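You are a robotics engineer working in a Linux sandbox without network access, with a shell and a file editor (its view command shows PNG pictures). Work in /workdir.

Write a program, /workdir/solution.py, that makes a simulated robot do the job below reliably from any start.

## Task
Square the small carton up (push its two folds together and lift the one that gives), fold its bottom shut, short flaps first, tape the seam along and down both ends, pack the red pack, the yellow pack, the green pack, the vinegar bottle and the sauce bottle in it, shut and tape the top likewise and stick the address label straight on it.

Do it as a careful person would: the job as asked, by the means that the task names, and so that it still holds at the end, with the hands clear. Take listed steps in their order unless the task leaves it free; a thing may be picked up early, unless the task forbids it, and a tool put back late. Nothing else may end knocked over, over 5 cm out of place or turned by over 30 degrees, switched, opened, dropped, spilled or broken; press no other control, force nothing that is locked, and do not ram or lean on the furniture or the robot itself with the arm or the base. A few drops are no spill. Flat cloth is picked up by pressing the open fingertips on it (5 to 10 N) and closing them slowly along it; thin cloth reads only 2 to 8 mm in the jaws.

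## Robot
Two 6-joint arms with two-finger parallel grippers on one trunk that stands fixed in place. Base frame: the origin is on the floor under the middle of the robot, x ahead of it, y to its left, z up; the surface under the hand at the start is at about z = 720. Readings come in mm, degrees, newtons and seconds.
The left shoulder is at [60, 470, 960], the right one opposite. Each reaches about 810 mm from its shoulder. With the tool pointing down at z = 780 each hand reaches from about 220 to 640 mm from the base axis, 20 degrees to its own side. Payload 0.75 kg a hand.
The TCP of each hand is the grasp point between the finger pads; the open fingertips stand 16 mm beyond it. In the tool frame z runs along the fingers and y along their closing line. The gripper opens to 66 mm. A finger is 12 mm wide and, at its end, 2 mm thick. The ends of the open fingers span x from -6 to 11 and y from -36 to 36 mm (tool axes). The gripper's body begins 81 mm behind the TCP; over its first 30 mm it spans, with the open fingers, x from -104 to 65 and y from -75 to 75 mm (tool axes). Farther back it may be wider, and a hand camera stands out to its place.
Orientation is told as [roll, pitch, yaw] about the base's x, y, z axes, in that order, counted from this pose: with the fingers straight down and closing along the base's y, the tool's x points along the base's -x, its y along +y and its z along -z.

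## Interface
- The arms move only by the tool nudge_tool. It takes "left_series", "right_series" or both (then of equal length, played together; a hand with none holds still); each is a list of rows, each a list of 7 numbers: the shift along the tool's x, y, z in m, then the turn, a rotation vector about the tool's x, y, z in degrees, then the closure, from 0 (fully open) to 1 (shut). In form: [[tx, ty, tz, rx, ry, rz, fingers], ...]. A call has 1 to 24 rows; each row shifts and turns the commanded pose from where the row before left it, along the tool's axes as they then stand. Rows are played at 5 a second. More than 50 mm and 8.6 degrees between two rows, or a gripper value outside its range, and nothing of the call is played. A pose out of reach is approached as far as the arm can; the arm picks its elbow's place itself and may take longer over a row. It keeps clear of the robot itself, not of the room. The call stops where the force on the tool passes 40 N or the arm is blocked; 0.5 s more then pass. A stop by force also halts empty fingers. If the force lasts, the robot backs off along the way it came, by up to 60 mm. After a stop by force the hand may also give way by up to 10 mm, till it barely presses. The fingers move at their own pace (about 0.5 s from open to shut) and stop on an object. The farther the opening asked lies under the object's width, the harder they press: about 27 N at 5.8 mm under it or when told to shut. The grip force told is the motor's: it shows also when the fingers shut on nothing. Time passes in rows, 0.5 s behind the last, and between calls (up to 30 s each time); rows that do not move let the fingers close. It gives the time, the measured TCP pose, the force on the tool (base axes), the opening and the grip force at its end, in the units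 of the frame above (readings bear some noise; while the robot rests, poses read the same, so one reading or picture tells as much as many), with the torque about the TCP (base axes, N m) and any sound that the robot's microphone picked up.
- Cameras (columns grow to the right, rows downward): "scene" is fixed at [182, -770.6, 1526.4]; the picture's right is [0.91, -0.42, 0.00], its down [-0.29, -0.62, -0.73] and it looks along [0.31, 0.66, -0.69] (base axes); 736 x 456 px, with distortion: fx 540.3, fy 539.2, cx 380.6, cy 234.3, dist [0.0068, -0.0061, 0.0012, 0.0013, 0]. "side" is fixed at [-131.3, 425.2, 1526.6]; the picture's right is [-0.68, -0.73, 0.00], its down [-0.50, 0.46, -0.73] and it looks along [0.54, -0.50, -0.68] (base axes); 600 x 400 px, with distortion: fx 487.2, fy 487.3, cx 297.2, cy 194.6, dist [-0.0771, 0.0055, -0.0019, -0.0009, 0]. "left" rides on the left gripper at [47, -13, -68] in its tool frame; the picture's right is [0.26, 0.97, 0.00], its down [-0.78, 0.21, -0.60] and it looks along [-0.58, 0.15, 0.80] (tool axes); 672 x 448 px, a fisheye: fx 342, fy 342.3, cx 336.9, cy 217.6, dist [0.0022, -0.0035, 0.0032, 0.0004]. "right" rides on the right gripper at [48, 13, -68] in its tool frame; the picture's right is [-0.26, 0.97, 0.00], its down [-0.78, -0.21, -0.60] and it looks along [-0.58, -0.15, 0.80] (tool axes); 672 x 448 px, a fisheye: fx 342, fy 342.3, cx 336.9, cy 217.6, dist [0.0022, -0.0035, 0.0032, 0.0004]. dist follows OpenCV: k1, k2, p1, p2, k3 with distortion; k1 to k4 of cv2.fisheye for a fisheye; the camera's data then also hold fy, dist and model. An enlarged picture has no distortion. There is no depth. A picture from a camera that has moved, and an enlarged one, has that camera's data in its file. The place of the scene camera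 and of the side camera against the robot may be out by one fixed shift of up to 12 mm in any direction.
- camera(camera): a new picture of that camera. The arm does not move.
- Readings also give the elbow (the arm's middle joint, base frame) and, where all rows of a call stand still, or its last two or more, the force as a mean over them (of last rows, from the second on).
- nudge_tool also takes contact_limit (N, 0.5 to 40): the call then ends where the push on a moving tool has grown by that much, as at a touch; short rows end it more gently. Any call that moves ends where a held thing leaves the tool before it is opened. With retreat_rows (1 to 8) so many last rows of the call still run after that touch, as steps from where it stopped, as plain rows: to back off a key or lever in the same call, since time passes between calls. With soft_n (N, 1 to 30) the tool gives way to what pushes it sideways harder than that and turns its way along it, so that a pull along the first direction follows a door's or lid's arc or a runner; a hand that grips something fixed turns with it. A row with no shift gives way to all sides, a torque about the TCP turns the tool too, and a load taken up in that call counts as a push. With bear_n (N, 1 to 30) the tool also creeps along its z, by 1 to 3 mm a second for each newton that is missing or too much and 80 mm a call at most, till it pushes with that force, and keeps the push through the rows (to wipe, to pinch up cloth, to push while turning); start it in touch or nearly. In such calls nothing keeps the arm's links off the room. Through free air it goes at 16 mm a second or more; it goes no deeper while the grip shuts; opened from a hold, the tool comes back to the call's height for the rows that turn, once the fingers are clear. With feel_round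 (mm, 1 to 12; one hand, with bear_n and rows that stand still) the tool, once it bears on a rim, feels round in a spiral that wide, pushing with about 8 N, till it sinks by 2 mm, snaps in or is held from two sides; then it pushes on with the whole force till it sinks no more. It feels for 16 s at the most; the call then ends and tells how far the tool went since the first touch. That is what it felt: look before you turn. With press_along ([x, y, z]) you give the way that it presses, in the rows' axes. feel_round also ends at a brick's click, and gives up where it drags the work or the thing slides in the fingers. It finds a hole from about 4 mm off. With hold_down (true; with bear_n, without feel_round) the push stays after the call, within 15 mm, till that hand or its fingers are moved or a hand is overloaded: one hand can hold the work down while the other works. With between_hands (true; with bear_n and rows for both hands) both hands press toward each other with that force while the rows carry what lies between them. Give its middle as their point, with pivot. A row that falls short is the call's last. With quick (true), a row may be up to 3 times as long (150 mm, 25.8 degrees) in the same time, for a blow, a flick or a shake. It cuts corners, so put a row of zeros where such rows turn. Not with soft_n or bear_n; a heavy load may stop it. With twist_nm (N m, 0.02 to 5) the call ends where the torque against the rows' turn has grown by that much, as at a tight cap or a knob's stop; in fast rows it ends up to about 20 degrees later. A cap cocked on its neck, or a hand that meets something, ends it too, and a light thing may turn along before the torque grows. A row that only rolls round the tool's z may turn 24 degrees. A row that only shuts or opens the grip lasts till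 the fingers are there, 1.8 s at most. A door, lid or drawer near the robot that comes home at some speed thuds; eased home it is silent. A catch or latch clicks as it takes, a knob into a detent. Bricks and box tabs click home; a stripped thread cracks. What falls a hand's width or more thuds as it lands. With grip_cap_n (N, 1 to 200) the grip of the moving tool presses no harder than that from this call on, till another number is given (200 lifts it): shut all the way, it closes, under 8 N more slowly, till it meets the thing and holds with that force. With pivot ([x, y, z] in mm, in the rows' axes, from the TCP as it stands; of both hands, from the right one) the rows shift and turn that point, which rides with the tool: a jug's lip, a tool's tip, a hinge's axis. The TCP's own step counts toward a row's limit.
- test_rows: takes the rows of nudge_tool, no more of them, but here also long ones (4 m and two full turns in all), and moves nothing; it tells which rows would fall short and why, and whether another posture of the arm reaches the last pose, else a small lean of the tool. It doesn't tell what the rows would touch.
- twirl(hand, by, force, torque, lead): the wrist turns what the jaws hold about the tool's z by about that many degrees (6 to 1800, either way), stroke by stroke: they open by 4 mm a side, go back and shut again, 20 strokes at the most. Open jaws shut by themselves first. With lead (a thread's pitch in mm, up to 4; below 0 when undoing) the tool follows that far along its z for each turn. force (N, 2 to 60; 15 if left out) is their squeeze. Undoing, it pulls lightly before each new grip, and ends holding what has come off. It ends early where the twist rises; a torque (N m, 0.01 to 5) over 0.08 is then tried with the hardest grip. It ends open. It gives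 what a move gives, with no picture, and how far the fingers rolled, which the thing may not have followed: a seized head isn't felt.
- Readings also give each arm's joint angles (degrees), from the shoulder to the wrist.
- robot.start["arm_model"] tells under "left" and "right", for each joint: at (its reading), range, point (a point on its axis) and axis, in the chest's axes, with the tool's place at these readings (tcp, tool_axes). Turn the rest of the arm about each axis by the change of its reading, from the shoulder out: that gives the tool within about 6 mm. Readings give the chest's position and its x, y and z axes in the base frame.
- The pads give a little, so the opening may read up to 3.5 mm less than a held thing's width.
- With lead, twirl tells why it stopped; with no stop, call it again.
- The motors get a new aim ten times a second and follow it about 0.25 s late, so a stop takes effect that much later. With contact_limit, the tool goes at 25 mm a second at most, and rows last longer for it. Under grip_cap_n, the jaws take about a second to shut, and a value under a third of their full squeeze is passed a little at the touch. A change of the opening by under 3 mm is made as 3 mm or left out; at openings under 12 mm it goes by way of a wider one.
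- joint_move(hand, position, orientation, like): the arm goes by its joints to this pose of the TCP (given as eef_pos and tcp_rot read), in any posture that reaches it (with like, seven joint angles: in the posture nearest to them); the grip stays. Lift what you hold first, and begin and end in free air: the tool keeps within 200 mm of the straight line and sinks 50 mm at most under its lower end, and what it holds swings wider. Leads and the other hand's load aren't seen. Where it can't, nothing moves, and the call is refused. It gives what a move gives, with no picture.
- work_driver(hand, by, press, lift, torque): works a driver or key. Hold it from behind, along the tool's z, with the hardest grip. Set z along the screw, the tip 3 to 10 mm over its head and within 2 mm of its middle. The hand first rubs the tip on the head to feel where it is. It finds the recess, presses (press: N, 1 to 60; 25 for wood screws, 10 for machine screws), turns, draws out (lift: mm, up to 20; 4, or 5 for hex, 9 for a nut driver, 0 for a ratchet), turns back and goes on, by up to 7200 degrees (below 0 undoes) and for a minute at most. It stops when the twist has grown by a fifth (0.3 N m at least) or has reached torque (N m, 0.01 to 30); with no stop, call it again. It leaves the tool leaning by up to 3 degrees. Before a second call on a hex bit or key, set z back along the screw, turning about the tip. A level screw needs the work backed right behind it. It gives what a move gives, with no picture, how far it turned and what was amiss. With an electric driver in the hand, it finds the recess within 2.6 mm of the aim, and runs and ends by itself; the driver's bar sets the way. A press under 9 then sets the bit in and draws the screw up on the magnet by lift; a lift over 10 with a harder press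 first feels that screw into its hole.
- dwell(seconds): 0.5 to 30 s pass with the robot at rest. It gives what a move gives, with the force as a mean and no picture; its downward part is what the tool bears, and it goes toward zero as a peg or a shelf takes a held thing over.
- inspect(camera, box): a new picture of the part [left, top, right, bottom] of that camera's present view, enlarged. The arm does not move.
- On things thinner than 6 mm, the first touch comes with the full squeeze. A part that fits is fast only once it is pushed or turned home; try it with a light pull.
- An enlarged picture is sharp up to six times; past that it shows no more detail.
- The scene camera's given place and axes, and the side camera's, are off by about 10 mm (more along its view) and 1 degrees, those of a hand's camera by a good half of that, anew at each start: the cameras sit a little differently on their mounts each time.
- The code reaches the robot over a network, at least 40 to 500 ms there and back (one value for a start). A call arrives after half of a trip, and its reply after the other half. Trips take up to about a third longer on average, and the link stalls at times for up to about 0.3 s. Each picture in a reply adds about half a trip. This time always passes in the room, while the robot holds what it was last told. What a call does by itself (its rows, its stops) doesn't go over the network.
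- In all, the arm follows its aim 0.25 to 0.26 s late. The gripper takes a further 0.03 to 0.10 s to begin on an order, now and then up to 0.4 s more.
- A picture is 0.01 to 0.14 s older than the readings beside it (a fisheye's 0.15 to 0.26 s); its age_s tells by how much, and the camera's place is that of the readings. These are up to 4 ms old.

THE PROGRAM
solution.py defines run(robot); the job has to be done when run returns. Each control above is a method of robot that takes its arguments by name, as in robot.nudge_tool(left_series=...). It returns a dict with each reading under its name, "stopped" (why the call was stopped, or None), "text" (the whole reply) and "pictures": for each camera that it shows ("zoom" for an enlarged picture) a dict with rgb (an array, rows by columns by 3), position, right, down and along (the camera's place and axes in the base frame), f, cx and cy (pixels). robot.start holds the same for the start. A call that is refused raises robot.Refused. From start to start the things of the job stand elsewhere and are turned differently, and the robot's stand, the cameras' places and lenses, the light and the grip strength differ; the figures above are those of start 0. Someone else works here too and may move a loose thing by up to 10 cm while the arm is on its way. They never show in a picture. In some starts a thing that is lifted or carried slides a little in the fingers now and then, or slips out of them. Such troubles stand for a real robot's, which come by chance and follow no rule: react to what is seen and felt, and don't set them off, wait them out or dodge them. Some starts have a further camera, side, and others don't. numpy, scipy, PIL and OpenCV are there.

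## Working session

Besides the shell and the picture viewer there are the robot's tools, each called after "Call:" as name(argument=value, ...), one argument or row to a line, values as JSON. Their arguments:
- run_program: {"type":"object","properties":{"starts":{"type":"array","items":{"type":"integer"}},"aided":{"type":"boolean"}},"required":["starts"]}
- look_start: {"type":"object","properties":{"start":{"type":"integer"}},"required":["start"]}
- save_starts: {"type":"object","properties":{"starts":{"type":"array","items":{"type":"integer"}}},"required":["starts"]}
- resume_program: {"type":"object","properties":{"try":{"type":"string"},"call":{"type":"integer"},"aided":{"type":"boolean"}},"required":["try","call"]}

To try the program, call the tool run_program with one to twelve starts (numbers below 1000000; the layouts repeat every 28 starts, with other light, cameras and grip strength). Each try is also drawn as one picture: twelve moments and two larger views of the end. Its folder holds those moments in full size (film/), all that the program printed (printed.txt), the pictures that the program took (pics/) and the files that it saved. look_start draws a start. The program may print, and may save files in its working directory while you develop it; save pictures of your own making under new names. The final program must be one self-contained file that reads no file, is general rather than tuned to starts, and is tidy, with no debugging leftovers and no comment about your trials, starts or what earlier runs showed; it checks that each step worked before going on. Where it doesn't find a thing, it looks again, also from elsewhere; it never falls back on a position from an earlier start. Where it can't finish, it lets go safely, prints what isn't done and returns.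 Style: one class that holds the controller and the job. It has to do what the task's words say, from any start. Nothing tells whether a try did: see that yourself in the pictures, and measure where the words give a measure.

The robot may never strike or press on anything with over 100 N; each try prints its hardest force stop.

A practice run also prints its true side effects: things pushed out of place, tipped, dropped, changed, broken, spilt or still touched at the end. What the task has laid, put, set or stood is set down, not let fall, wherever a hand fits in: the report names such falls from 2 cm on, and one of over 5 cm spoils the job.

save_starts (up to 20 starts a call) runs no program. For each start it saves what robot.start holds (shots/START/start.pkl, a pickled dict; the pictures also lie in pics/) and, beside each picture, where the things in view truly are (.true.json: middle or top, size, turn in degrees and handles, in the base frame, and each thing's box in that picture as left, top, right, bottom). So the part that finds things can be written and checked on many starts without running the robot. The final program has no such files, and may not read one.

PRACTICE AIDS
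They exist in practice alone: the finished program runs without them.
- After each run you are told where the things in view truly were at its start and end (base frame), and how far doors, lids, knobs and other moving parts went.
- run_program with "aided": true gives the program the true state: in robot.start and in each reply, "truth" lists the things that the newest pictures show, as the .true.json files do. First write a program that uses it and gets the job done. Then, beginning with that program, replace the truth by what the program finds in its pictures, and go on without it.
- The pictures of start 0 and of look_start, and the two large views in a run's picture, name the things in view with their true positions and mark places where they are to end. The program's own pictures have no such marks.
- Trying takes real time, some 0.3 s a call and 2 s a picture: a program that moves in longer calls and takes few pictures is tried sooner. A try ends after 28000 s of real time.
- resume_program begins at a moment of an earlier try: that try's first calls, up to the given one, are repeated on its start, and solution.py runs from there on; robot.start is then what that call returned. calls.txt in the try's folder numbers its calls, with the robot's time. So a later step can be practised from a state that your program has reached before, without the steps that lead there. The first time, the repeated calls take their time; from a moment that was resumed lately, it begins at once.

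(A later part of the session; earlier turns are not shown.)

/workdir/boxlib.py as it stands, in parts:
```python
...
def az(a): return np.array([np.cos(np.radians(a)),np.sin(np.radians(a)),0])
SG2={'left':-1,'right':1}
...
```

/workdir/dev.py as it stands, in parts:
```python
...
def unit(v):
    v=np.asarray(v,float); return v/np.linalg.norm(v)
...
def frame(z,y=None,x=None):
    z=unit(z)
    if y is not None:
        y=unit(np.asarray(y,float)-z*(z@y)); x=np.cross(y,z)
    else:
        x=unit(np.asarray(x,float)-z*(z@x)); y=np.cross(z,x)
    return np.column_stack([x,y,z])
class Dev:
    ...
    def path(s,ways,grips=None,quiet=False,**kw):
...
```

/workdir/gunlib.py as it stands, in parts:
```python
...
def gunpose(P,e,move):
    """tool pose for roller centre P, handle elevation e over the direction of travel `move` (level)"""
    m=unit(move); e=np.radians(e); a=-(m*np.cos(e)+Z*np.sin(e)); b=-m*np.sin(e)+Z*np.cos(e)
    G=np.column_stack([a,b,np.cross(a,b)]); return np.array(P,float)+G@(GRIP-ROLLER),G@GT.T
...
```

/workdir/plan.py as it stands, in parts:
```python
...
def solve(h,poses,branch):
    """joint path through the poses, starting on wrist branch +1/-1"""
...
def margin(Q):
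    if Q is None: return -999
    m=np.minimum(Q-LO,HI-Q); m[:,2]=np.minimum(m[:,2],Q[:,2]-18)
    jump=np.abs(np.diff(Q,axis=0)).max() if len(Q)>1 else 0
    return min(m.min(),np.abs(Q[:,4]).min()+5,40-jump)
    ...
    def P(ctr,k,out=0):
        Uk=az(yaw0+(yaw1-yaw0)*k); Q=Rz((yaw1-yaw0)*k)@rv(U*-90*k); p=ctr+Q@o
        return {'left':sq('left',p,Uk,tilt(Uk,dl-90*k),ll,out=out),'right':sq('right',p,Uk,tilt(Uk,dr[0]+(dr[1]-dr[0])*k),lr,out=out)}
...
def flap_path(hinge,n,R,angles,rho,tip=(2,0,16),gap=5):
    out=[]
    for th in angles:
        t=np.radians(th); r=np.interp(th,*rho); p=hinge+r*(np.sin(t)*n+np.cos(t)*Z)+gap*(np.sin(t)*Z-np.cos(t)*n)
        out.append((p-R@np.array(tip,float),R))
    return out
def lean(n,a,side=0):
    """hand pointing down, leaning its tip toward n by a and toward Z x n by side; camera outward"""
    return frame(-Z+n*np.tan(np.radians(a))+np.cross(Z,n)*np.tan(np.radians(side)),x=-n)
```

```bash
cd /workdir; cat dev.py kin.py arm.py
```

```text
"""Development helpers (not part of the final program)."""
import numpy as np, json, pickle
from scipy.spatial.transform import Rotation as Rot
np.set_printoptions(precision=1,suppress=True,linewidth=160)
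R0=np.diag([-1.,1,-1])
def unit(v):
    v=np.asarray(v,float); return v/np.linalg.norm(v)
def rpy2R(r): return Rot.from_euler('xyz',r,degrees=True).as_matrix()@R0
def R2rpy(R): return Rot.from_matrix(R@R0).as_euler('xyz',degrees=True)
def rv(v): return Rot.from_rotvec(v,degrees=True).as_matrix()
def Rz(a): return rv([0,0,a])
def Ry(a): return rv([0,a,0])
def Rx(a): return rv([a,0,0])
def logR(R): return Rot.from_matrix(R).as_rotvec(degrees=True)
def frame(z,y=None,x=None):
    z=unit(z)
    if y is not None:
        y=unit(np.asarray(y,float)-z*(z@y)); x=np.cross(y,z)
    else:
        x=unit(np.asarray(x,float)-z*(z@x)); y=np.cross(z,x)
    return np.column_stack([x,y,z])
class Dev:
    def __init__(s,robot,cmd=None):
        s.robot=robot; s.r=robot.start; s.n=0
        s.cmd={h:s.pose(h) for h in('left','right')}
        s.grip={h:(0. if s.r[h+'_width']>64 else 1-s.r[h+'_width']/66 if s.r[h+'_gripper_force']<2 else 1.) for h in('left','right')}
        s.T={}; s.upd(s.r)
    def upd(s,r):
        for t in r.get('truth',[]): s.T[t['name']]=t
    def pose(s,h): return np.array(s.r[h+'_eef_pos'],float),rpy2R(s.r[h+'_tcp_rot'])
    def rows(s,h,way,grip):
        p,R=s.cmd[h]; out=[]
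        for (q,Q),g in zip(way,grip):
            out.append([*(R.T@(q-p)/1000),*logR(R.T@Q),g]); p,R=q,Q
        return [[float(x) for x in r] for r in out]
    def path(s,ways,grips=None,quiet=False,**kw):
        n=len(next(iter(ways.values())))
        for i in range(0,n,24):
            a={}
            for h,w in ways.items():
                g=(grips or {}).get(h,s.grip[h]); g=[g]*n if np.isscalar(g) else g
                a[h+'_series']=s.rows(h,w[i:i+24],g[i:i+24]); s.grip[h]=g[min(i+23,n-1)]
                s.cmd[h]=w[min(i+23,n-1)]
            s.r=s.robot.nudge_tool(**a,**kw); s.upd(s.r)
            if not quiet: s.show(ways)
            if s.r['stopped']:
                for h in ways: s.cmd[h]=s.pose(h)
                break
        return s.r
    def show(s,hands=('left','right')):
        r=s.r
        for h in hands:
            p,R=s.pose(h)
            print(f"t{r['t']:.0f} {h[0]} p{p} e{p-s.cmd[h][0]} er{logR(R@s.cmd[h][1].T)} F{np.array(r[h+'_force'])} w{r[h+'_width']} g{r[h+'_gripper_force']} q{np.array(r[h+'_joint angles']).round().astype(int)}",r['stopped'] or '')
        for k,v in r.items():
            if not k.startswith(('left_','right_','chest','left j','right j')) and k not in('t','text','stopped','truth','pictures'): print('   ',k,v)
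    def go(s,left=None,right=None,step=40,turn=7,grips=None,**kw):
        tg={h:v for h,v in(('left',left),('right',right)) if v is not None}; n=1
        for h,(p,R) in list(tg.items()):
            p0,Ra=s.cmd[h]; p=p0 if p is None else np.array(p,float); R=Ra if R is None else R; tg[h]=(p,R)
            n=max(n,int(np.ceil(np.linalg.norm(p-p0)/step)),int(np.ceil(np.linalg.norm(logR(Ra.T@R))/turn)))
        ways={}
        for h,(p,R) in tg.items():
            p0,Ra=s.cmd[h]; w=logR(Ra.T@R)
            ways[h]=[(p0+(p-p0)*k/n,Ra@rv(w*k/n)) for k in range(1,n+1)]
        return s.path(ways,grips,**kw)
    def setgrip(s,h,g,n=3,**kw): return s.path({h:[s.cmd[h]]*n},{h:g},**kw)
    def cam(s,c):
        r=s.robot.camera(camera=c); s.upd(r); return r
    def zoom(s,c,box):
        r=s.robot.inspect(camera=c,box=[int(b) for b in box]); s.upd(r); return r
    def zoomat(s,c,P,half):
        cam=s.robot.start['pictures'][c] if c in s.robot.start.get('pictures',{}) and c in('scene','side') else CAMS[c]
        u,v=project(cam,[P])[0]; H,W=cam['rgb'].shape[:2]
        return s.zoom(c,[max(0,u-half*1.6),max(0,v-half),min(W,u+half*1.6),min(H,v+half)])
    def truth(s,*keys):
        for t in s.r.get('truth',[]):
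            if any(k in t['name'] for k in keys): print('   ',{k:v for k,v in t.items() if k not in('box','moves','shut_open','handles')})
CAMS={}
def project(cam,P):
    P=np.atleast_2d(np.asarray(P,float))-np.array(cam['position'])
    X=P@np.array([cam['right'],cam['down'],cam['along']]).T
    x,y=X[:,0]/X[:,2],X[:,1]/X[:,2]; m=cam.get('model'); f=cam['f']; fy=cam.get('fy',f)
    if m=='fisheye':
        r=np.hypot(X[:,0],X[:,1]); th=np.arctan2(r,X[:,2]); k=cam['dist']
        td=th*(1+k[0]*th**2+k[1]*th**4+k[2]*th**6+k[3]*th**8); x,y=X[:,0]/r*td,X[:,1]/r*td
    elif m=='radial':
        k1,k2,p1,p2,k3=cam['dist']; r2=x*x+y*y; d=1+k1*r2+k2*r2**2+k3*r2**3
        x,y=x*d+2*p1*x*y+p2*(r2+2*x*x),y*d+p1*(r2+2*y*y)+2*p2*x*y
    return np.column_stack([f*x+cam['cx'],fy*y+cam['cy']])
def settle(d,tg,n=2,tol=1.5,**kw):
    """tg: hand->(p,R); move and correct by the readings"""
    d.go(**tg,quiet=True,**kw)
    for i in range(n):
        new={}
        for h,(p,R) in tg.items():
            q,Q=d.pose(h); e=np.array(p)-q; er=logR(R@Q.T)
            if np.linalg.norm(e)>tol or np.linalg.norm(er)>1: new[h]=(d.cmd[h][0]+e*.8,rv(er*.8)@d.cmd[h][1])
        if not new: break
        d.go(**new,quiet=True)
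    for h,(p,R) in tg.items():
        q,Q=d.pose(h); print('settled',h,q,'err',q-p,logR(Q@R.T),'cmd-',d.cmd[h][0]-p,'F',np.array(d.r[h+'_force']))
def ang(d):
    print('    ',{t['name'].replace('small carton ',''):t['now'] for t in d.r.get('truth',[]) if 'now' in t},[(t['centre'],t['yaw'],t['tilt']) for t in d.r.get('truth',[]) if t['name']=='small carton'])
import sys as _sys
def tolog():
    _sys.stdout=open('log.txt','w',buffering=1)
def ang(d):
    sh=lambda n:''.join(w[0] for w in n.split()[2:])
    print('    ',' '.join(f"{sh(t['name'])}:{t['now']:.1f}" for t in sorted(d.r.get('truth',[]),key=lambda t:t['name']) if 'now' in t),[(t['centre'],t['yaw'],t['tilt']) for t in d.r.get('truth',[]) if t['name']=='small carton'])
Z=np.array([0,0,1.])
def look(d,c='scene'):
    d.cam(c); sh=lambda n:''.join(w[0] for w in n.split()[2:])
    r=d.cam(c) if False else None
    print('    ',' '.join(f"{sh(t['name'])}:{t['now']:.1f}" for t in sorted(d.T.values(),key=lambda t:t['name']) if 'now' in t and abs(t['now'])>.3 and sh(t['name']) not in('bw',)),[(t['centre'],t['yaw'],t['tilt']) for t in d.T.values() if t['name']=='small carton'])
import numpy as np
from dev import *
L1=np.hypot(300,59.55); A1=np.degrees(np.arctan2(59.55,300)); L2=300.; L3=199.7
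SIDE={'left':1,'right':-1}
def q6(r,h): return np.array(r[h+'_joint angles'],float)[[0,1,3,4,5,6]]
def chain(h,q):
    """joint points, axes, tcp, R"""
    s=SIDE[h]; S=np.array([60,470.*s,960])
    A=Rz(-s*q[0]); B=A@Ry(q[1]); E=S+B@[59.55,0,300]
    C=B@Ry(q[2]-90); W=E+C@[L2,0,0]
    D=C@Rx(SG[h][0]*q[3]); F=D@Ry(q[4]); G=F@Rx(SG[h][1]*q[5])
    R=np.column_stack([-G[:,2],G[:,1],G[:,0]])
    pts=[S,S,E,W,W,W]; ax=[-s*Z,A[:,1],A[:,1],SG[h][0]*C[:,0],D[:,1],SG[h][1]*F[:,0]]
    return np.array(pts),np.array(ax),W+L3*G[:,0],R
SG={'left':(-1,-1),'right':(1,1)}
def fk(h,q): return chain(h,q)[2:]
def ik(h,p,R,like=None):
    s=SIDE[h]; W=np.array(p)-L3*R[:,2]-[60,470*s,960]
    az=np.degrees(np.arctan2(W[1],W[0])); r=np.hypot(W[0],W[1]); d=np.hypot(r,W[2])
    if d>L1+L2: return None
    el=np.degrees(np.arctan2(W[2],r)); a=np.degrees(np.arccos((L1*L1+d*d-L2*L2)/(2*L1*d))); b=np.degrees(np.arccos((L2*L2+d*d-L1*L1)/(2*L2*d)))
    q2=90-(el+a)-A1; q3=90-q2-(el-b)
    C=Rz(az)@Ry(q2+q3-90); G=np.column_stack([R[:,2],R[:,1],-R[:,0]]); M=C.T@G
    q5=np.degrees(np.arccos(np.clip(M[0,0],-1,1))); q4=np.degrees(np.arctan2(M[1,0],-M[2,0])); q6_=np.degrees(np.arctan2(M[0,1],M[0,2]))
    w=lambda x:(x+180)%360-180
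    c=[np.array([-s*az,q2,q3,SG[h][0]*w(q4+k),sg*q5,SG[h][1]*w(q6_+k)]) for k,sg in((0,1),(180,-1))]
    return c[0] if like is None else min(c,key=lambda x:np.abs(x-like)[3:].sum())
def jac(h,q):
    P,A,t,R=chain(h,q)
    return np.vstack([np.cross(A,t-P).T/1000,A.T])
LO=np.array([-175,-104,2,-175,-105,-175.]); HI=np.array([175,70,178,175,126,175.])
from kin import *
KP=np.array([81,300,350,60,100,30.])
FR=np.array([.2,.68,.5,.25,.22,.18])
def grav(h,q):
    P,A,t,R=chain(h,q); g=np.array([0,0,-9.81]); tq=lambda pt,n:np.array([A[i]@np.cross((pt-P[i])/1000,g) if i<n else 0 for i in range(6)])
    return np.array([tq(P[2],2),tq(P[3],3),tq(P[3]+R[:,2]*100,6),tq(P[3]-R[:,0]*30,6)])
SAG=np.array([[0,0,0,0,0,0],[0,0,.277,0,0,0],[0,.208,-.101,.406,.246,0],[0,0,0,0,0,.134]])
def sag(h,q): return (grav(h,q)*SAG).sum(0)
class Bot(Dev):
    def __init__(s,robot,state=None):
        Dev.__init__(s,robot)
        s.des={h:s.pose(h) for h in SIDE}; s.sgn={h:np.zeros(6) for h in SIDE}; s.bias={h:np.zeros(6) for h in SIDE}; s.log=[]
        s.qd={h:s.q(h) for h in SIDE}; s.calls=0; s.push={h:np.zeros(3) for h in SIDE}
        if state: s.__dict__.update(state)
    def state(s): return {k:__import__('copy').deepcopy(getattr(s,k)) for k in('cmd','des','sgn','bias','qd','grip','T','push')}
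    def q(s,h): return ik(h,*s.pose(h),q6(s.r,h))
    def jmove(s,h,p,R,like=None):
        q=ik(h,p,R,like); pc,Rc=fk(h,q-sag(h,q)-s.bias[h])
        s.r=s.robot.joint_move(hand=h,position=[float(x) for x in pc],orientation=[float(x) for x in R2rpy(Rc)],like=[float(x) for x in np.insert(q,2,0)])
        s.cmd[h]=(pc,Rc); s.des[h]=(np.array(p,float),R); s.qd[h]=s.q(h); s.sgn[h]=np.zeros(6); s.upd(s.r)
    def follow(s,ways,grips=None,free=True,say=False,push=None,**kw):
        cw={}
        for h,w in ways.items():
            qp=s.q(h) if free else s.qd[h]; sg=s.sgn[h]; out=[]
            F0=s.push[h]; F1=np.array((push or {}).get(h,F0),float); s.push[h]=F1
            for k,(p,R) in enumerate(w):
                q=ik(h,p,R,qp)
                assert q is not None,('unreachable',h,p)
                if (q<LO).any() or (q>HI).any(): print('LIMIT',h,q)
                sg=np.clip(sg+(q-qp)/.15,-1,1); qp=q
                F=F0+(F1-F0)*(k+1)/len(w); J=jac(h,q)
                dq=(J[:3].T@F+J[3:].T@np.cross(R[:,2]*.016,F))/KP; dq*=min(1,.045/max(1e-9,np.linalg.norm(J[:3]@dq)))
                out.append(fk(h,q+FR*sg-sag(h,q)-s.bias[h]+np.degrees(dq)))
            cw[h]=out; s.sgn[h]=sg; s.qd[h]=qp; s.des[h]=w[-1]
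        r=s.path(cw,grips,quiet=True,**kw)
        for h in ways:
            e=s.q(h)-s.qd[h]; s.log.append((h,s.qd[h],s.sgn[h],e+s.bias[h]))
            if r['stopped']: s.push[h]=np.zeros(3); s.des[h]=s.pose(h); s.qd[h]=s.q(h); s.sgn[h]=np.zeros(6)
            elif free and not any('reach' in k for k in r) and np.abs(e).max()<1.5: s.bias[h]=s.bias[h]+s.gain*e
        if say or r['stopped']: s.say(ways)
        return r
    gain=.4
    def say(s,hands):
        r=s.r
        for h in hands:
            p,R=s.pose(h)
            print(f"t{r['t']:.0f} {h[0]} p{p} e{p-s.des[h][0]} er{logR(R@s.des[h][1].T)} F{np.array(r[h+'_force'])} w{r[h+'_width']} g{r[h+'_gripper_force']:.0f} q{s.q(h).round().astype(int)}")
        if r['stopped']: print('   STOP',r['stopped'][:150])
        for k,v in r.items():
            if not k.startswith(('left_','right_','chest','left j','right j','stop')) and k not in('t','text','truth','pictures'): print('   ',k,v)
    def line(s,h,p,R,n):
        p0,Ra=s.des[h]; w=logR(Ra.T@R)
        return [(p0+(p-p0)*k/n,Ra@rv(w*k/n)) for k in range(1,n+1)]
    def to(s,left=None,right=None,step=32,turn=5.5,grips=None,**kw):
        tg={h:v for h,v in(('left',left),('right',right)) if v is not None}; n=kw.pop('n',1)
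        for h,(p,R) in list(tg.items()):
            p0,Ra=s.des[h]; p=p0 if p is None else np.array(p,float); R=Ra if R is None else R; tg[h]=(p,R)
            n=max(n,int(np.ceil(np.linalg.norm(p-p0)/step)),int(np.ceil(np.linalg.norm(logR(Ra.T@R))/turn)))
        return s.follow({h:s.line(h,p,R,n) for h,(p,R) in tg.items()},grips,**kw)
    def by(s,left=None,right=None,**kw):
        return s.to(**{h:(s.des[h][0]+v,None) for h,v in(('left',left),('right',right)) if v is not None},**kw)
    def home(s):
        for h in SIDE: s.jmove(h,s.pose(h)[0]+Z*20,R0)
CAMPOS={'left':np.array([47,-13,-68.]),'right':np.array([48,13,-68.])}
def lookpose(h,eye,target,up=None,px_up=18):
    """tool pose that puts the camera at eye, target px_up degrees above the picture's middle; up = direction of the tool's +x"""
    s=SIDE[h]; ca=unit([-.58,.15*s,.8]); ca=Ry(px_up)@ca
    R=frame(np.array(target,float)-eye,x=np.array(up if up is not None else [-1,0,0.],float))@frame(ca,x=np.array([1.,0,0])).T
    return np.array(eye,float)-R@CAMPOS[h],R
def handzoom(d,h,P,half):
    p,R=d.pose(h); s=SIDE[h]
    cam=dict(position=p+R@CAMPOS[h],right=R@unit([.26*s,.97,0]),down=R@unit([-.78,.21*s,-.6]),along=R@unit([-.58,.15*s,.8]),f=342,cx=336.9,cy=217.6,model='fisheye',dist=[0,0,0,0])
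    u,v=project(cam,[P])[0]
    return d.zoom(h,[max(0,u-half),max(0,v-half),min(672,u+half),min(448,v+half)])
```

```bash
cd /workdir; cat plan.py gunlib.py boxlib.py; cat tools/last.sh tools/log.sh tools/lg.sh
```

```text
from boxlib import *
import itertools
def solve(h,poses,branch):
    """joint path through the poses, starting on wrist branch +1/-1"""
    q=ik(h,*poses[0])
    if q is None: return None
    if branch<0:
        w=lambda x:(x+180)%360-180
        q=np.array([*q[:3],w(q[3]+180),-q[4],w(q[5]+180)])
    Q=[q]
    for p,R in poses[1:]:
        n=ik(h,p,R,q)
        if n is None: return None
        n[[3,5]]=q[[3,5]]+(n[[3,5]]-q[[3,5]]+180)%360-180
        q=n; Q.append(q)
    return np.array(Q)
def margin(Q):
    if Q is None: return -999
    m=np.minimum(Q-LO,HI-Q); m[:,2]=np.minimum(m[:,2],Q[:,2]-18)
    jump=np.abs(np.diff(Q,axis=0)).max() if len(Q)>1 else 0
    return min(m.min(),np.abs(Q[:,4]).min()+5,40-jump)
def boxpts(x,y,z,n=(2,2,2)): return np.array(list(itertools.product(*[np.linspace(*r,k) for r,k in zip((x,y,z),n)])))
BODY=np.vstack([boxpts((-22,22),(-77,77),(-102,-75),(2,5,2)),boxpts((-104,-58),(-23,23),(-140,-97)),boxpts((45,65),(-22,22),(-95,-68)),boxpts((-32,32),(-32,32),(-230,-110),(2,2,4))])
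def sdf(P,c,R,half):
    d=np.abs((P-c)@R)-half
    return np.linalg.norm(np.maximum(d,0),axis=-1)+np.minimum(d.max(-1),0)
def sq(h,c,U,dv,lam,half=113.5,out=0):
    n=-SG2[h]*U; l=np.radians(abs(lam)); z=np.sin(l)*n+np.cos(l)*dv; R=frame(z,x=-n*np.sign(lam))
    return c-n*(half+out)-R@[-6 if lam>0 else 11,0,16],R
def tilt(U,a): return -Z*np.cos(np.radians(a))+np.cross(Z,U)*np.sin(np.radians(a))
def enter(d,h,poses):
    Q=max((solve(h,poses,b) for b in(1,-1)),key=margin); print(h,'margin',margin(Q),Q[0],Q[-1])
    assert margin(Q)>0
    d.jmove(h,*poses[0],like=Q[0]); d.say([h])
def tumble(d,c,yaw0,c1,yaw1,zend,off=(0,25),F=7,ll=55,dl=20,lr=45,dr=(0,20)):
    U=az(yaw0); o=np.cross(Z,U)*off[0]+Z*off[1]; c=np.array(c,float); top=np.array([*c1,900.])
    def P(ctr,k,out=0):
        Uk=az(yaw0+(yaw1-yaw0)*k); Q=Rz((yaw1-yaw0)*k)@rv(U*-90*k); p=ctr+Q@o
        return {'left':sq('left',p,Uk,tilt(Uk,dl-90*k),ll,out=out),'right':sq('right',p,Uk,tilt(Uk,dr[0]+(dr[1]-dr[0])*k),lr,out=out)}
    end=np.array([*c1,zend])
    A=[P(c+Z*z,0,25) for z in np.linspace(140,0,7)]; B=[P(c,0,x) for x in (18,12,7,3,0)]
    C=[P(c+(top-c)*k,0) for k in np.linspace(.1,1,10)]; D=[P(top,k) for k in np.linspace(0,1,25)[1:]]
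    E=[P(top+(end-top)*k,1) for k in np.linspace(0,1,11)[1:]]; G=[P(end,1,x) for x in (5,12,22,35)]+[P(end+Z*z,1,35) for z in(20,45,70)]
    for h in SIDE: enter(d,h,[p[h] for p in A+B+C+D+E+G])
    def go(S,F,U,**k): d.follow({h:[p[h] for p in S] for h in SIDE},push={'left':U*F,'right':-U*F},say=1,**k)
    go(A,0,U,grips={'left':0,'right':1}); go(B,0,U,free=False); go(B[-1:]*4,F,U,free=False); look(d)
    go(C,F,U,free=False); go(D,F,az(yaw1),free=False); look(d); go(E,F,az(yaw1),free=False); go(E[-1:]*4,0,U,free=False); look(d)
    go(G,0,U,free=False); look(d)
def park(d,hands=SIDE):
    d.to(**{h:(np.array([330,300.*SIDE[h],1080]),None) for h in hands})
    for h in hands: d.jmove(h,np.array([300,300.*SIDE[h],1100]),R0,like=np.array([40,0,80,0,90,40.]))
def boxpose(d):
    N=names(d); a,b=np.array(N['left wall']['centre']),np.array(N['right wall']['centre']); U=unit((b-a)*[1,1,0]); return (a+b)/2,U,np.cross(Z,U)
def flap_path(hinge,n,R,angles,rho,tip=(2,0,16),gap=5):
    out=[]
    for th in angles:
        t=np.radians(th); r=np.interp(th,*rho); p=hinge+r*(np.sin(t)*n+np.cos(t)*Z)+gap*(np.sin(t)*Z-np.cos(t)*n)
        out.append((p-R@np.array(tip,float),R))
    return out
def lean(n,a,side=0):
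    """hand pointing down, leaning its tip toward n by a and toward Z x n by side; camera outward"""
    return frame(-Z+n*np.tan(np.radians(a))+np.cross(Z,n)*np.tan(np.radians(side)),x=-n)
from arm import *
def gun(d):
    for t in d.r.get('truth',[]):
        if 'tape' in t['name'] or 'strip' in t['name']: print('    ',{k:v for k,v in t.items() if k not in('box','size')})
BETA=37
def gun_in_tool(beta=BETA):
    c,s=np.cos(np.radians(beta)),np.sin(np.radians(beta))
    return np.column_stack([[-c,0,s],[0,1,0],[-s,0,-c]])
GT=gun_in_tool(); GRIP=np.array([-48,-14,-4.]); ROLLER=np.array([140.5,-49.5,0])
def gunpose(P,e,move):
    """tool pose for roller centre P, handle elevation e over the direction of travel `move` (level)"""
    m=unit(move); e=np.radians(e); a=-(m*np.cos(e)+Z*np.sin(e)); b=-m*np.sin(e)+Z*np.cos(e)
    G=np.column_stack([a,b,np.cross(a,b)]); return np.array(P,float)+G@(GRIP-ROLLER),G@GT.T
def roller(d):
    p,R=d.pose('right'); return p+R@GT@(ROLLER-GRIP)
def grab(d):
    g=d.T['red tape gun']; G=Rz(g['yaw']); p=np.array(g['centre'],float)+G@GRIP; R=G@GT.T
    d.to(right=(p+Z*70,R)); d.to(right=(p+Z*50,R)); d.to(right=(p+Z*2,R),step=12,say=1)
    d.setgrip('right',1,5); gun(d)
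    d.by(right=Z*30,step=8,say=1,free=False,push={'right':Z*3.7}); gun(d)
    d.by(right=Z*170,step=20,say=1,free=False); gun(d)
from arm import *
def names(d): return {t['name'].replace('small carton ',''):t for t in d.T.values()}
def look(d,c='scene',verbose=False):
    r=d.robot.camera(camera=c); d.upd(r); sh=lambda n:''.join(w[0] for w in n.split()[2:])
    if verbose: print(r.keys(),[t['name'] for t in r.get('truth',[])])
    T=r.get('truth',[])
    print('    ',' '.join(f"{sh(t['name'])}:{t['now']:.1f}" for t in sorted(T,key=lambda t:t['name']) if 'now' in t),[(t['centre'],t['yaw'],t['tilt']) for t in T if t['name']=='small carton'])
    return r
def az(a): return np.array([np.cos(np.radians(a)),np.sin(np.radians(a)),0])
SG2={'left':-1,'right':1}
def squeeze_pose(h,c,U,dv,half=113.5,lam=50,out=0):
    n=-SG2[h]*U; l=np.radians(lam); z=np.sin(l)*n+np.cos(l)*dv; R=frame(z,x=-n)
    return c-n*(half+out)-R@[-6,0,16],R
def both(c,U,dv,**k): return {h:squeeze_pose(h,c,U,dv,**k) for h in SIDE}
def carry(d,states,F,**k):
    """states: list of (point,U,dv)"""
    for i in range(0,len(states),24):
        s=states[i:i+24]; U=s[-1][1]
        d.follow({h:[squeeze_pose(h,*x,**k)for x in s] for h in SIDE},free=False,push={'left':U*F,'right':-U*F},say=1)
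#!/bin/bash
# montage of the pictures of the last run: last.sh cols scale [pattern] [run]
cd /workdir; R=${4:-$(ls -d runs/* | sort -V | tail -1)}
python3 tools/montage.py view/m.png $1 $2 $(ls $R/pics/*.png | grep -v '/000_' | grep -E "${3:-.}")
#!/bin/bash
cd /workdir; R=$(ls -d runs/* | sort -V | tail -1); cat $R/log.txt | cut -c1-${1:-220}
#!/bin/bash
/workdir/tools/log.sh 300 | sed -E 's/(bw|rw):-?[0-9.]+ //g; s/[a-z]{3}:-?0\.[0-9] //g; s/array//g' | sed "s/'name': 'red tape gun', //"
```

View /workdir/start0/pics/000_scene.png

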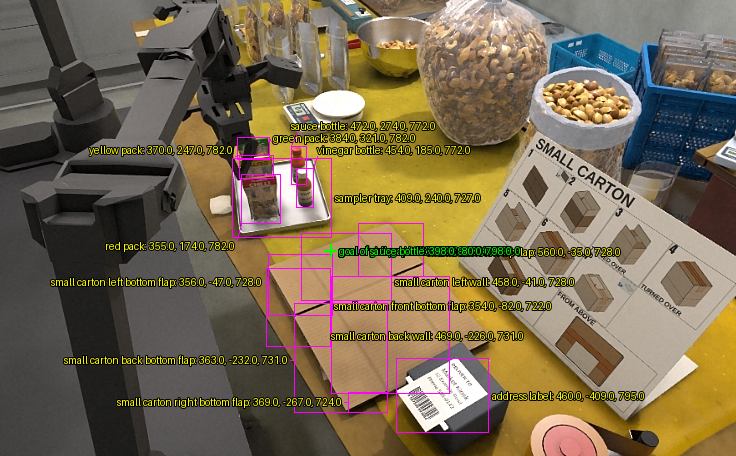

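```bash
cd /workdir; ls shots/13 shots/13/pics; python3 - <<'E'
import json,glob
for f in sorted(glob.glob('shots/13/pics/*scene.true.json'))+sorted(glob.glob('shots/13/*scene.true.json')):
    for t in json.load(open(f)) if isinstance(json.load(open(f)),list) else json.load(open(f))['things']:
        print({k:v for k,v in t.items() if k!='box'})
E
ls runs | tail -5
```

```text
shots/13:
pics
start.pkl

shots/13/pics:
000_left.json
000_left.png
000_left.true.json
000_right.json
000_right.png
000_right.true.json
000_scene.json
000_scene.png
000_scene.true.json
000_side.json
000_side.png
000_side.true.json
{'name': 'small carton', 'centre': [396.0, 50.0, 722.0], 'size': [220.0, 136.0, 4.0], 'yaw': -91.0, 'tilt': 0, 'foot_top_z': [720.0, 723.0]}
{'name': 'red pack', 'centre': [400.0, 326.0, 782.0], 'size': [72.0, 35.0, 112.0], 'yaw': 91.0, 'tilt': 0, 'foot_top_z': [726.0, 838.0]}
{'name': 'small carton inside', 'top': [334.0, 52.0, 798.0], 'size': [208.0, 138.0], 'yaw': -91.0}
{'name': 'yellow pack', 'centre': [325.0, 320.0, 782.0], 'size': [72.0, 35.0, 112.0], 'yaw': 94.0, 'tilt': 0, 'foot_top_z': [726.0, 838.0]}
{'name': 'green pack', 'centre': [250.0, 314.0, 782.0], 'size': [72.0, 35.0, 112.0], 'yaw': 97.0, 'tilt': 0, 'foot_top_z': [726.0, 838.0]}
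{'name': 'vinegar bottle', 'centre': [363.0, 418.0, 772.0], 'size': [34.0, 34.0, 92.0], 'yaw': 94.0, 'tilt': 0, 'foot_top_z': [726.0, 818.0]}
{'name': 'sauce bottle', 'centre': [273.0, 411.0, 772.0], 'size': [34.0, 34.0, 92.0], 'yaw': 94.0, 'tilt': 0, 'foot_top_z': [726.0, 818.0]}
{'name': 'address label', 'centre': [442.0, -327.0, 795.0], 'size': [76.0, 114.0, 0.0], 'yaw': -86.0, 'tilt': 0, 'foot_top_z': [794.0, 796.0]}
{'name': 'small carton front bottom flap', 'centre': [289.0, 53.0, 722.0], 'handles': [[260.0, 89.0, 722.0]], 'moves': 'turns', 'axis': [0.02, 1.0, 0.0], 'pivot': [327.0, 52.0, 722.0], 'now': 0.0, 'shut_open': [90.0, 0.0]}
{'name': 'small carton left bottom flap', 'centre': [294.0, 88.0, 728.0], 'handles': [[264.0, 64.0, 729.0]], 'moves': 'turns', 'axis': [-0.02, -1.0, 0.03], 'pivot': [332.0, 87.0, 728.0], 'now': 0.0, 'shut_open': [90.0, 0.0]}
{'name': 'small carton back bottom flap', 'centre': [286.0, -97.0, 731.0], 'handles': [[255.0, -132.0, 731.0]], 'moves': 'turns', 'axis': [-0.02, -1.0, 0.0], 'pivot': [324.0, -98.0, 731.0], 'now': 0.0, 'shut_open': [90.0, 0.0]}
{'name': 'small carton left wall', 'centre': [396.0, 85.0, 728.0], 'moves': 'turns', 'axis': [-1.0, 0.02, 0.0], 'pivot': [395.0, 10.0, 729.0], 'now': 2.0, 'shut_open': [90.0, 0.0]}
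{'name': 'small carton back wall', 'centre': [392.0, -100.0, 731.0], 'moves': 'turns', 'axis': [-1.0, 0.02, 0.0], 'pivot': [390.0, -210.0, 729.0], 'now': 178.0, 'shut_open': [90.0, 0.0]}
{'name': 'small carton right bottom flap', 'centre': [289.0, -132.0, 724.0], 'handles': [[260.0, -108.0, 724.0]], 'moves': 'turns', 'axis': [0.02, 1.0, -0.03], 'pivot': [327.0, -133.0, 724.0], 'now': -0.0, 'shut_open': [90.0, 0.0]}
{'name': 'sampler tray', 'centre': [322.0, 360.0, 727.0], 'size': [200.0, 250.0, 15.0], 'yaw': 94.0, 'tilt': 0, 'foot_top_z': [720.0, 735.0]}
{'name': 'small carton right wall', 'centre': [391.0, -135.0, 724.0], 'moves': 'turns', 'axis': [-1.0, 0.02, 0.0], 'pivot': [393.0, -60.0, 723.0], 'now': 2.0, 'shut_open': [90.0, 0.0]}
036_start13
037_start13
038_start13
039_start13
040_start13
```

```bash
cd /workdir; cat > /tmp/s1.py <<'E'
import sys; sys.path.insert(0,'/workdir')
from plan import *
c=np.array([404,-34.5,864.]);U=az(-87);W=np.cross(Z,U)
n={'left':W,'right':-W}
for h in SIDE:
  res=[]
  for a in (10,15,20,25,30,40):
    for s in (20,30,40,50,60):
      for roll in (0,45,90,135,180,-45,-90,-135):
        z=unit(-Z+n[h]*np.tan(np.radians(a))-SG2[h]*U*np.tan(np.radians(s)))
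        R=frame(z,x=-Z)@Rz(roll)
        A=flap_path(c-n[h]*75+Z*68,n[h],R,np.arange(-12,100,6.5),([0,90,135],[62,52,45]),gap=10)
        m=max(margin(solve(h,[(A[0][0]+Z*30+U*SG2[h]*40,R)]+A,b)) for b in (1,-1))
        res.append((round(m),a,s,roll))
  print(h,[r for r in sorted(res,key=lambda r:(-r[1],-r[0])) if r[0]>8][:40])
E
python3 /tmp/s1.py
```

```text
left [(31, 40, 20, 0), (31, 40, 20, 45), (31, 40, 20, 90), (31, 40, 20, 135), (31, 40, 20, 180), (31, 40, 20, -45), (31, 40, 20, -90), (31, 40, 20, -135), (31, 40, 30, 0), (31, 40, 30, 45), (31, 40, 30, 90), (31, 40, 30, 135), (31, 40, 30, 180), (31, 40, 30, -45), (31, 40, 30, -90), (31, 40, 30, -135), (27, 40, 40, 0), (27, 40, 40, 45), (27, 40, 40, 90), (27, 40, 40, 135), (27, 40, 40, 180), (27, 40, 40, -45), (27, 40, 40, -90), (27, 40, 40, -135), (13, 40, 50, 45), (12, 40, 50, 0), (12, 40, 50, 90), (12, 40, 50, 135), (12, 40, 50, 180), (12, 40, 50, -45), (12, 40, 50, -90), (12, 40, 50, -135), (32, 30, 30, 0), (32, 30, 30, 45), (32, 30, 30, 90), (32, 30, 30, 135), (32, 30, 30, -45), (32, 30, 30, -90), (31, 30, 20, 0), (31, 30, 20, 45)]
right [(18, 30, 60, -45), (18, 30, 60, -135), (17, 30, 60, 0), (17, 30, 60, 135), (17, 30, 60, 180), (17, 30, 60, -90), (16, 30, 60, 45), (16, 30, 60, 90), (22, 25, 60, -45), (22, 25, 60, -135), (21, 25, 60, 0), (21, 25, 60, 45), (21, 25, 60, 90), (21, 25, 60, 135), (21, 25, 60, 180), (21, 25, 60, -90), (25, 20, 60, 0), (25, 20, 60, 180), (25, 20, 60, -45), (25, 20, 60, -90), (25, 20, 60, -135), (24, 20, 60, 45), (24, 20, 60, 90), (24, 20, 60, 135), (15, 20, 50, -90), (15, 20, 50, -135), (14, 20, 50, 180), (14, 20, 50, -45), (12, 20, 50, 0), (12, 20, 50, 135), (11, 20, 50, 45), (11, 20, 50, 90), (28, 15, 60, -45), (28, 15, 60, -90), (28, 15, 60, -135), (27, 15, 60, 0), (27, 15, 60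, 45), (27, 15, 60, 90), (27, 15, 60, 135), (27, 15, 60, 180)]
```

```bash
cd /workdir; cat > /tmp/s2.py <<'E'
import sys; sys.path.insert(0,'/workdir')
from plan import *
from gunlib import *
def best(h,P): return max(margin(solve(h,P,b)) for b in (1,-1))
def short(c,U,top):
    out=[]
    for h in SIDE:
        n=-SG2[h]*U; r=[]
        for a in (20,30):
            R=lean(n,a); A=flap_path(c-n*110+Z*top,n,R,np.arange(-12,110,10),([0,90,135],[62,52,45]),gap=10)
            r.append(best(h,[(A[0][0]+Z*35,R)]+A))
        out.append(max(r))
    return out
def tapepath(c,U,top,e1=105,e2=100,e3=35,leg=45):
    m=-U; P=[]
    for z in np.linspace(-leg,0,4): P.append(gunpose(c+U*126+Z*(top+z),e1,m))
    for k in np.linspace(0,1,10): P.append(gunpose(c+U*(113-226*k)+Z*(top+13),e1+(e2-e1)*k,m))
    for k in np.linspace(0,1,10)[1:]: P.append(gunpose(c-U*(113+13*k)+Z*(top+13*(1-k)),e2+(e3+20-e2)*k,m))
    for k in np.linspace(0,1,5)[1:]: P.append(gunpose(c-U*126+Z*(top-leg*k),e3+20-20*k,m))
    return P
for top in (935,863):
  print('top',top)
  for x in (340,380,420):
    for y in (-200,-130,-60,0):
        s=''
        for yaw in (-20,-35,-50,-65,-80):
            c=np.array([x,y,0.]); U=az(yaw); a=short(c,U,top-5); t=best('right',tapepath(c,U,top))
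            s+=f" | {yaw}: {max(a[0],-9):3.0f} {max(a[1],-9):3.0f} t{max(t,-9):3.0f}"
        print(x,y,s)
E
python3 /tmp/s2.py
```

```text
top 935
340 -200  | -20:  -9  12 t -9 | -35:  -9  22 t -9 | -50:  13  30 t -9 | -65:  21  34 t -9 | -80:  17  34 t -9
340 -130  | -20:  22  -9 t -9 | -35:  33  20 t -9 | -50:  34  30 t -9 | -65:  34  34 t -9 | -80:  34  34 t -9
340 -60  | -20:  34  -9 t -9 | -35:  34  12 t -9 | -50:  34  29 t -9 | -65:  34  35 t -9 | -80:  34  34 t -9
340 0  | -20:  34  -9 t -9 | -35:  34  -9 t -9 | -50:  33  26 t -9 | -65:  33  34 t -9 | -80:  34  34 t -9
380 -200  | -20:  -9  -9 t -9 | -35:  -9  15 t -9 | -50:  -9  26 t -9 | -65:   3  34 t -9 | -80:  -9  34 t -9
380 -130  | -20:  14  -9 t -9 | -35:  30   9 t -9 | -50:  34  25 t -9 | -65:  34  35 t -9 | -80:  33  34 t -9
380 -60  | -20:  34  -9 t -9 | -35:  34  -9 t -9 | -50:  34  22 t -9 | -65:  34  34 t -9 | -80:  34  34 t -9
380 0  | -20:  34  -9 t -9 | -35:  34  -9 t -9 | -50:  33  -9 t -9 | -65:  34  34 t -9 | -80:  34  34 t -9
420 -200  | -20:  -9  -9 t -9 | -35:  -9  -9 t -9 | -50:  -9  19 t -9 | -65:  -9  31 t -9 | -80:  -9  34 t -9
420 -130  | -20:  -9  -9 t -9 | -35:  25  -9 t -9 | -50:  30  17 t -9 | -65:  30  31 t -9 | -80:  26  35 t -9
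420 -60  | -20:  34  -9 t -9 | -35:  34  -9 t -9 | -50:  34  -9 t -9 | -65:  34  31 t -9 | -80:  34  35 t -9
420 0  | -20:  34  -9 t -9 | -35:  34  -9 t -9 | -50:  34  -9 t -9 | -65:  34  25 t -9 | -80:  34  34 t -9
top 863
340 -200  | -20:  -9  26 t -9 | -35:   6  34 t -9 | -50:  17  35 t -9 | -65:  20  35 t -9 | -80:  19  34 t -9
340 -130  | -20:  21  21 t -9 | -35:  28  33 t -9 | -50:  33  35 t -9 | -65:  34  35 t -9 | -80:  33  34 t -9
340 -60  | -20:  35  -9 t -9 | -35:  35  29 t -9 | -50:  34  35 t -9 | -65:  34  35 t -9 | -80:  34  35 t -9
340 0  | -20:  35  -9 t -9 | -35:  34   6 t -9 | -50:  33  31 t -9 | -65:  33  35 t -9 | -80:  34  35 t -9
380 -200  | -20:  -9  17 t -9 | -35:  -9  29 t -9 | -50:  12  34 t -9 | -65:  15  35 t -9 | -80:  12  35 t -9
380 -130  | -20:  18  -9 t -9 | -35:  26  26 t -9 | -50:  30  34 t -9 | -65:  31  35 t -9 | -80:  28  35 t -9
380 -60  | -20:  33  -9 t -9 | -35:  35   8 t -9 | -50:  34  33 t -9 | -65:  34  35 t -9 | -80:  34  35 t -9
380 0  | -20:  35  -9 t -9 | -35:  34  -9 t -9 | -50:  34  24 t -9 | -65:  34  32 t -9 | -80:  34  35 t -9
420 -200  | -20:  -9  -9 t -9 | -35:  -9  20 t -9 | -50:  -9  33 t -9 | -65:   1  35 t -9 | -80:  -9  35 t -9
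420 -130  | -20:  14  -9 t -9 | -35:  22  -0 t -9 | -50:  26  32 t -9 | -65:  26  35 t -9 | -80:  23  35 t -9
420 -60  | -20:  30  -9 t -9 | -35:  35  -9 t -9 | -50:  34  22 t -9 | -65:  34  33 t -9 | -80:  34  35 t -9
420 0  | -20:  35  -9 t -9 | -35:  34  -9 t -9 | -50:  34  -9 t -9 | -65:  34  26 t -9 | -80:  35  34 t -9
```

```bash
cd /workdir; cat >> /tmp/s2.py <<'E'
E
python3 - <<'E'
import sys; sys.path.insert(0,'/workdir')
src=open('/tmp/s2.py').read().split('for top in')[0]; exec(src)
for c,yaw,top in (((380,-60,0),-35,935),((380,-130,0),-65,935),((380,-60,0),-35,863)):
    P=tapepath(np.array(c,float),az(yaw),top)
    for p,R in P[::3]:
        Wr=p-199.7*R[:,2]; print(p,R[:,2].round(2),Wr,round(np.linalg.norm(Wr-[60,-470,960])),ik('right',p,R))
    print()
E
```

```text
[ 553.6 -176.6 1062.9] [ 0.3  0.7 -0.6] [ 487.6 -325.1 1179. ] 502 [ 18.7  19.2  79.4  50.5  50.8 128.8]
[ 553.6 -176.6 1107.9] [ 0.3  0.7 -0.6] [ 487.6 -325.1 1224. ] 523 [ 18.7  18.5  71.9  46.   56.3 136.5]
[ 499.  -138.5 1122.5] [ 0.3  0.7 -0.6] [ 431.2 -285.6 1239.1] 500 [ 26.4  10.8  80.1  41.5  50.1 142.4]
[ 433.1  -92.3 1124.7] [ 0.3  0.7 -0.6] [ 362.5 -237.5 1242.2] 474 [ 37.5   4.3  88.1  32.9  41.6 153. ]
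[ 367.2  -46.1 1126.8] [ 0.4  0.7 -0.6] [ 293.7 -189.4 1245. ] 463 [ 50.2   1.1  91.5  17.7  35.6 171.1]
[ 316.4  -10.6 1133.6] [ 0.5  0.7 -0.6] [ 225.  -141.3 1253.8] 471 [  63.4    1.6   89.3  -11.1   37.  -166. ]
[ 271.9   20.5 1132. ] [ 0.6  0.6 -0.6] [ 155.   -92.3 1248.1] 484 [  75.9    5.8   85.   -37.    45.7 -150.9]
[ 228.2   51.1 1117.4] [ 0.7  0.5 -0.5] [  87.5  -45.  1221.5] 500 [  86.3   13.2   80.1  -53.9   56.3 -145. ]
[ 190.5   77.6 1070.9] [ 0.8  0.4 -0.4] [  29.4   -4.3 1155.9] 506 [  93.8   23.    77.9  -67.2   64.5 -140.9]

[ 472.  -317.8 1062.9] [ 0.7  0.5 -0.6] [ 340.6 -413.4 1179. ] 360 [ 11.4 -11.4 118.2  44.7  28.8 142.7]
[ 472.  -317.8 1107.9] [ 0.7  0.5 -0.6] [ 340.6 -413.4 1224. ] 389 [ 11.4 -13.3 111.2  35.6  35.6 153.4]
[ 443.8 -257.4 1122.5] [ 0.7  0.5 -0.6] [ 311.5 -351.  1239.1] 394 [ 25.3 -15.1 110.1  15.3  32.1 178.3]
[ 409.8 -184.5 1124.7] [ 0.7  0.5 -0.6] [ 276.1 -275.  1242.2] 405 [  42.1  -12.7  107.2  -12.1   32.4 -149.8]
[ 375.8 -111.6 1126.8] [ 0.7  0.4 -0.6] [ 240.6 -198.9 1245. ] 433 [  56.3   -6.3  100.1  -30.7   39.  -127.7]
[ 349.7  -55.5 1133.6] [ 0.7  0.3 -0.6] [ 205.1 -122.9 1253.8] 477 [  67.3    3.2   87.2  -42.    53.5 -123.1]
[ 326.7   -6.2 1132. ] [ 0.8  0.2 -0.6] [ 169.   -45.4 1248.1] 525 [  75.6   15.8   71.3  -50.    69.2 -128.4]
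[ 304.1   42.1 1117.4] [ 0.8  0.1 -0.5] [ 134.2   29.2 1221.5] 568 [  81.5   31.3   51.7  -57.    82.8 -138.5]
[ 284.7   83.9 1070.9] [ 0.9 -0.1 -0.4] [ 104.2   93.6 1155.9] 598 [  85.5   50.7   29.4  -64.9   92.9 -151. ]

[ 553.6 -176.6  990.9] [ 0.3  0.7 -0.6] [ 487.6 -325.1 1107. ] 475 [ 18.7  22.8  88.   59.9  43.8 115.1]
[ 553.6 -176.6 1035.9] [ 0.3  0.7 -0.6] [ 487.6 -325.1 1152. ] 491 [ 18.7  20.2  83.1  53.7  47.9 123.9]
[ 499.  -138.5 1050.5] [ 0.3  0.7 -0.6] [ 431.2 -285.6 1167.1] 463 [ 26.4  12.6  91.5  50.9  41.  129.1]
[ 433.1  -92.3 1052.7] [ 0.3  0.7 -0.6] [ 362.5 -237.5 1170.2] 436 [ 37.5   6.4  99.3  44.3  31.1 138.9]
[ 367.2  -46.1 1054.8] [ 0.4  0.7 -0.6] [ 293.7 -189.4 1173. ] 423 [ 50.2   3.3 102.7  26.7  23.1 160.7]
[ 316.4  -10.6 1061.6] [ 0.5  0.7 -0.6] [ 225.  -141.3 1181.8] 430 [  63.4    3.4  100.9  -16.7   23.9 -159.7]
[ 271.9   20.5 1060. ] [ 0.6  0.6 -0.6] [ 155.   -92.3 1176.1] 445 [  75.9    7.6   96.6  -47.5   35.7 -137.1]
[ 228.2   51.1 1045.4] [ 0.7  0.5 -0.5] [  87.5  -45.  1149.5] 466 [  86.3   15.5   90.6  -62.2   49.4 -131.2]
[190.5  77.6 998.9] [ 0.8  0.4 -0.4] [  29.4   -4.3 1083.9] 483 [  93.8   27.2   85.5  -73.    60.5 -128.4]
```

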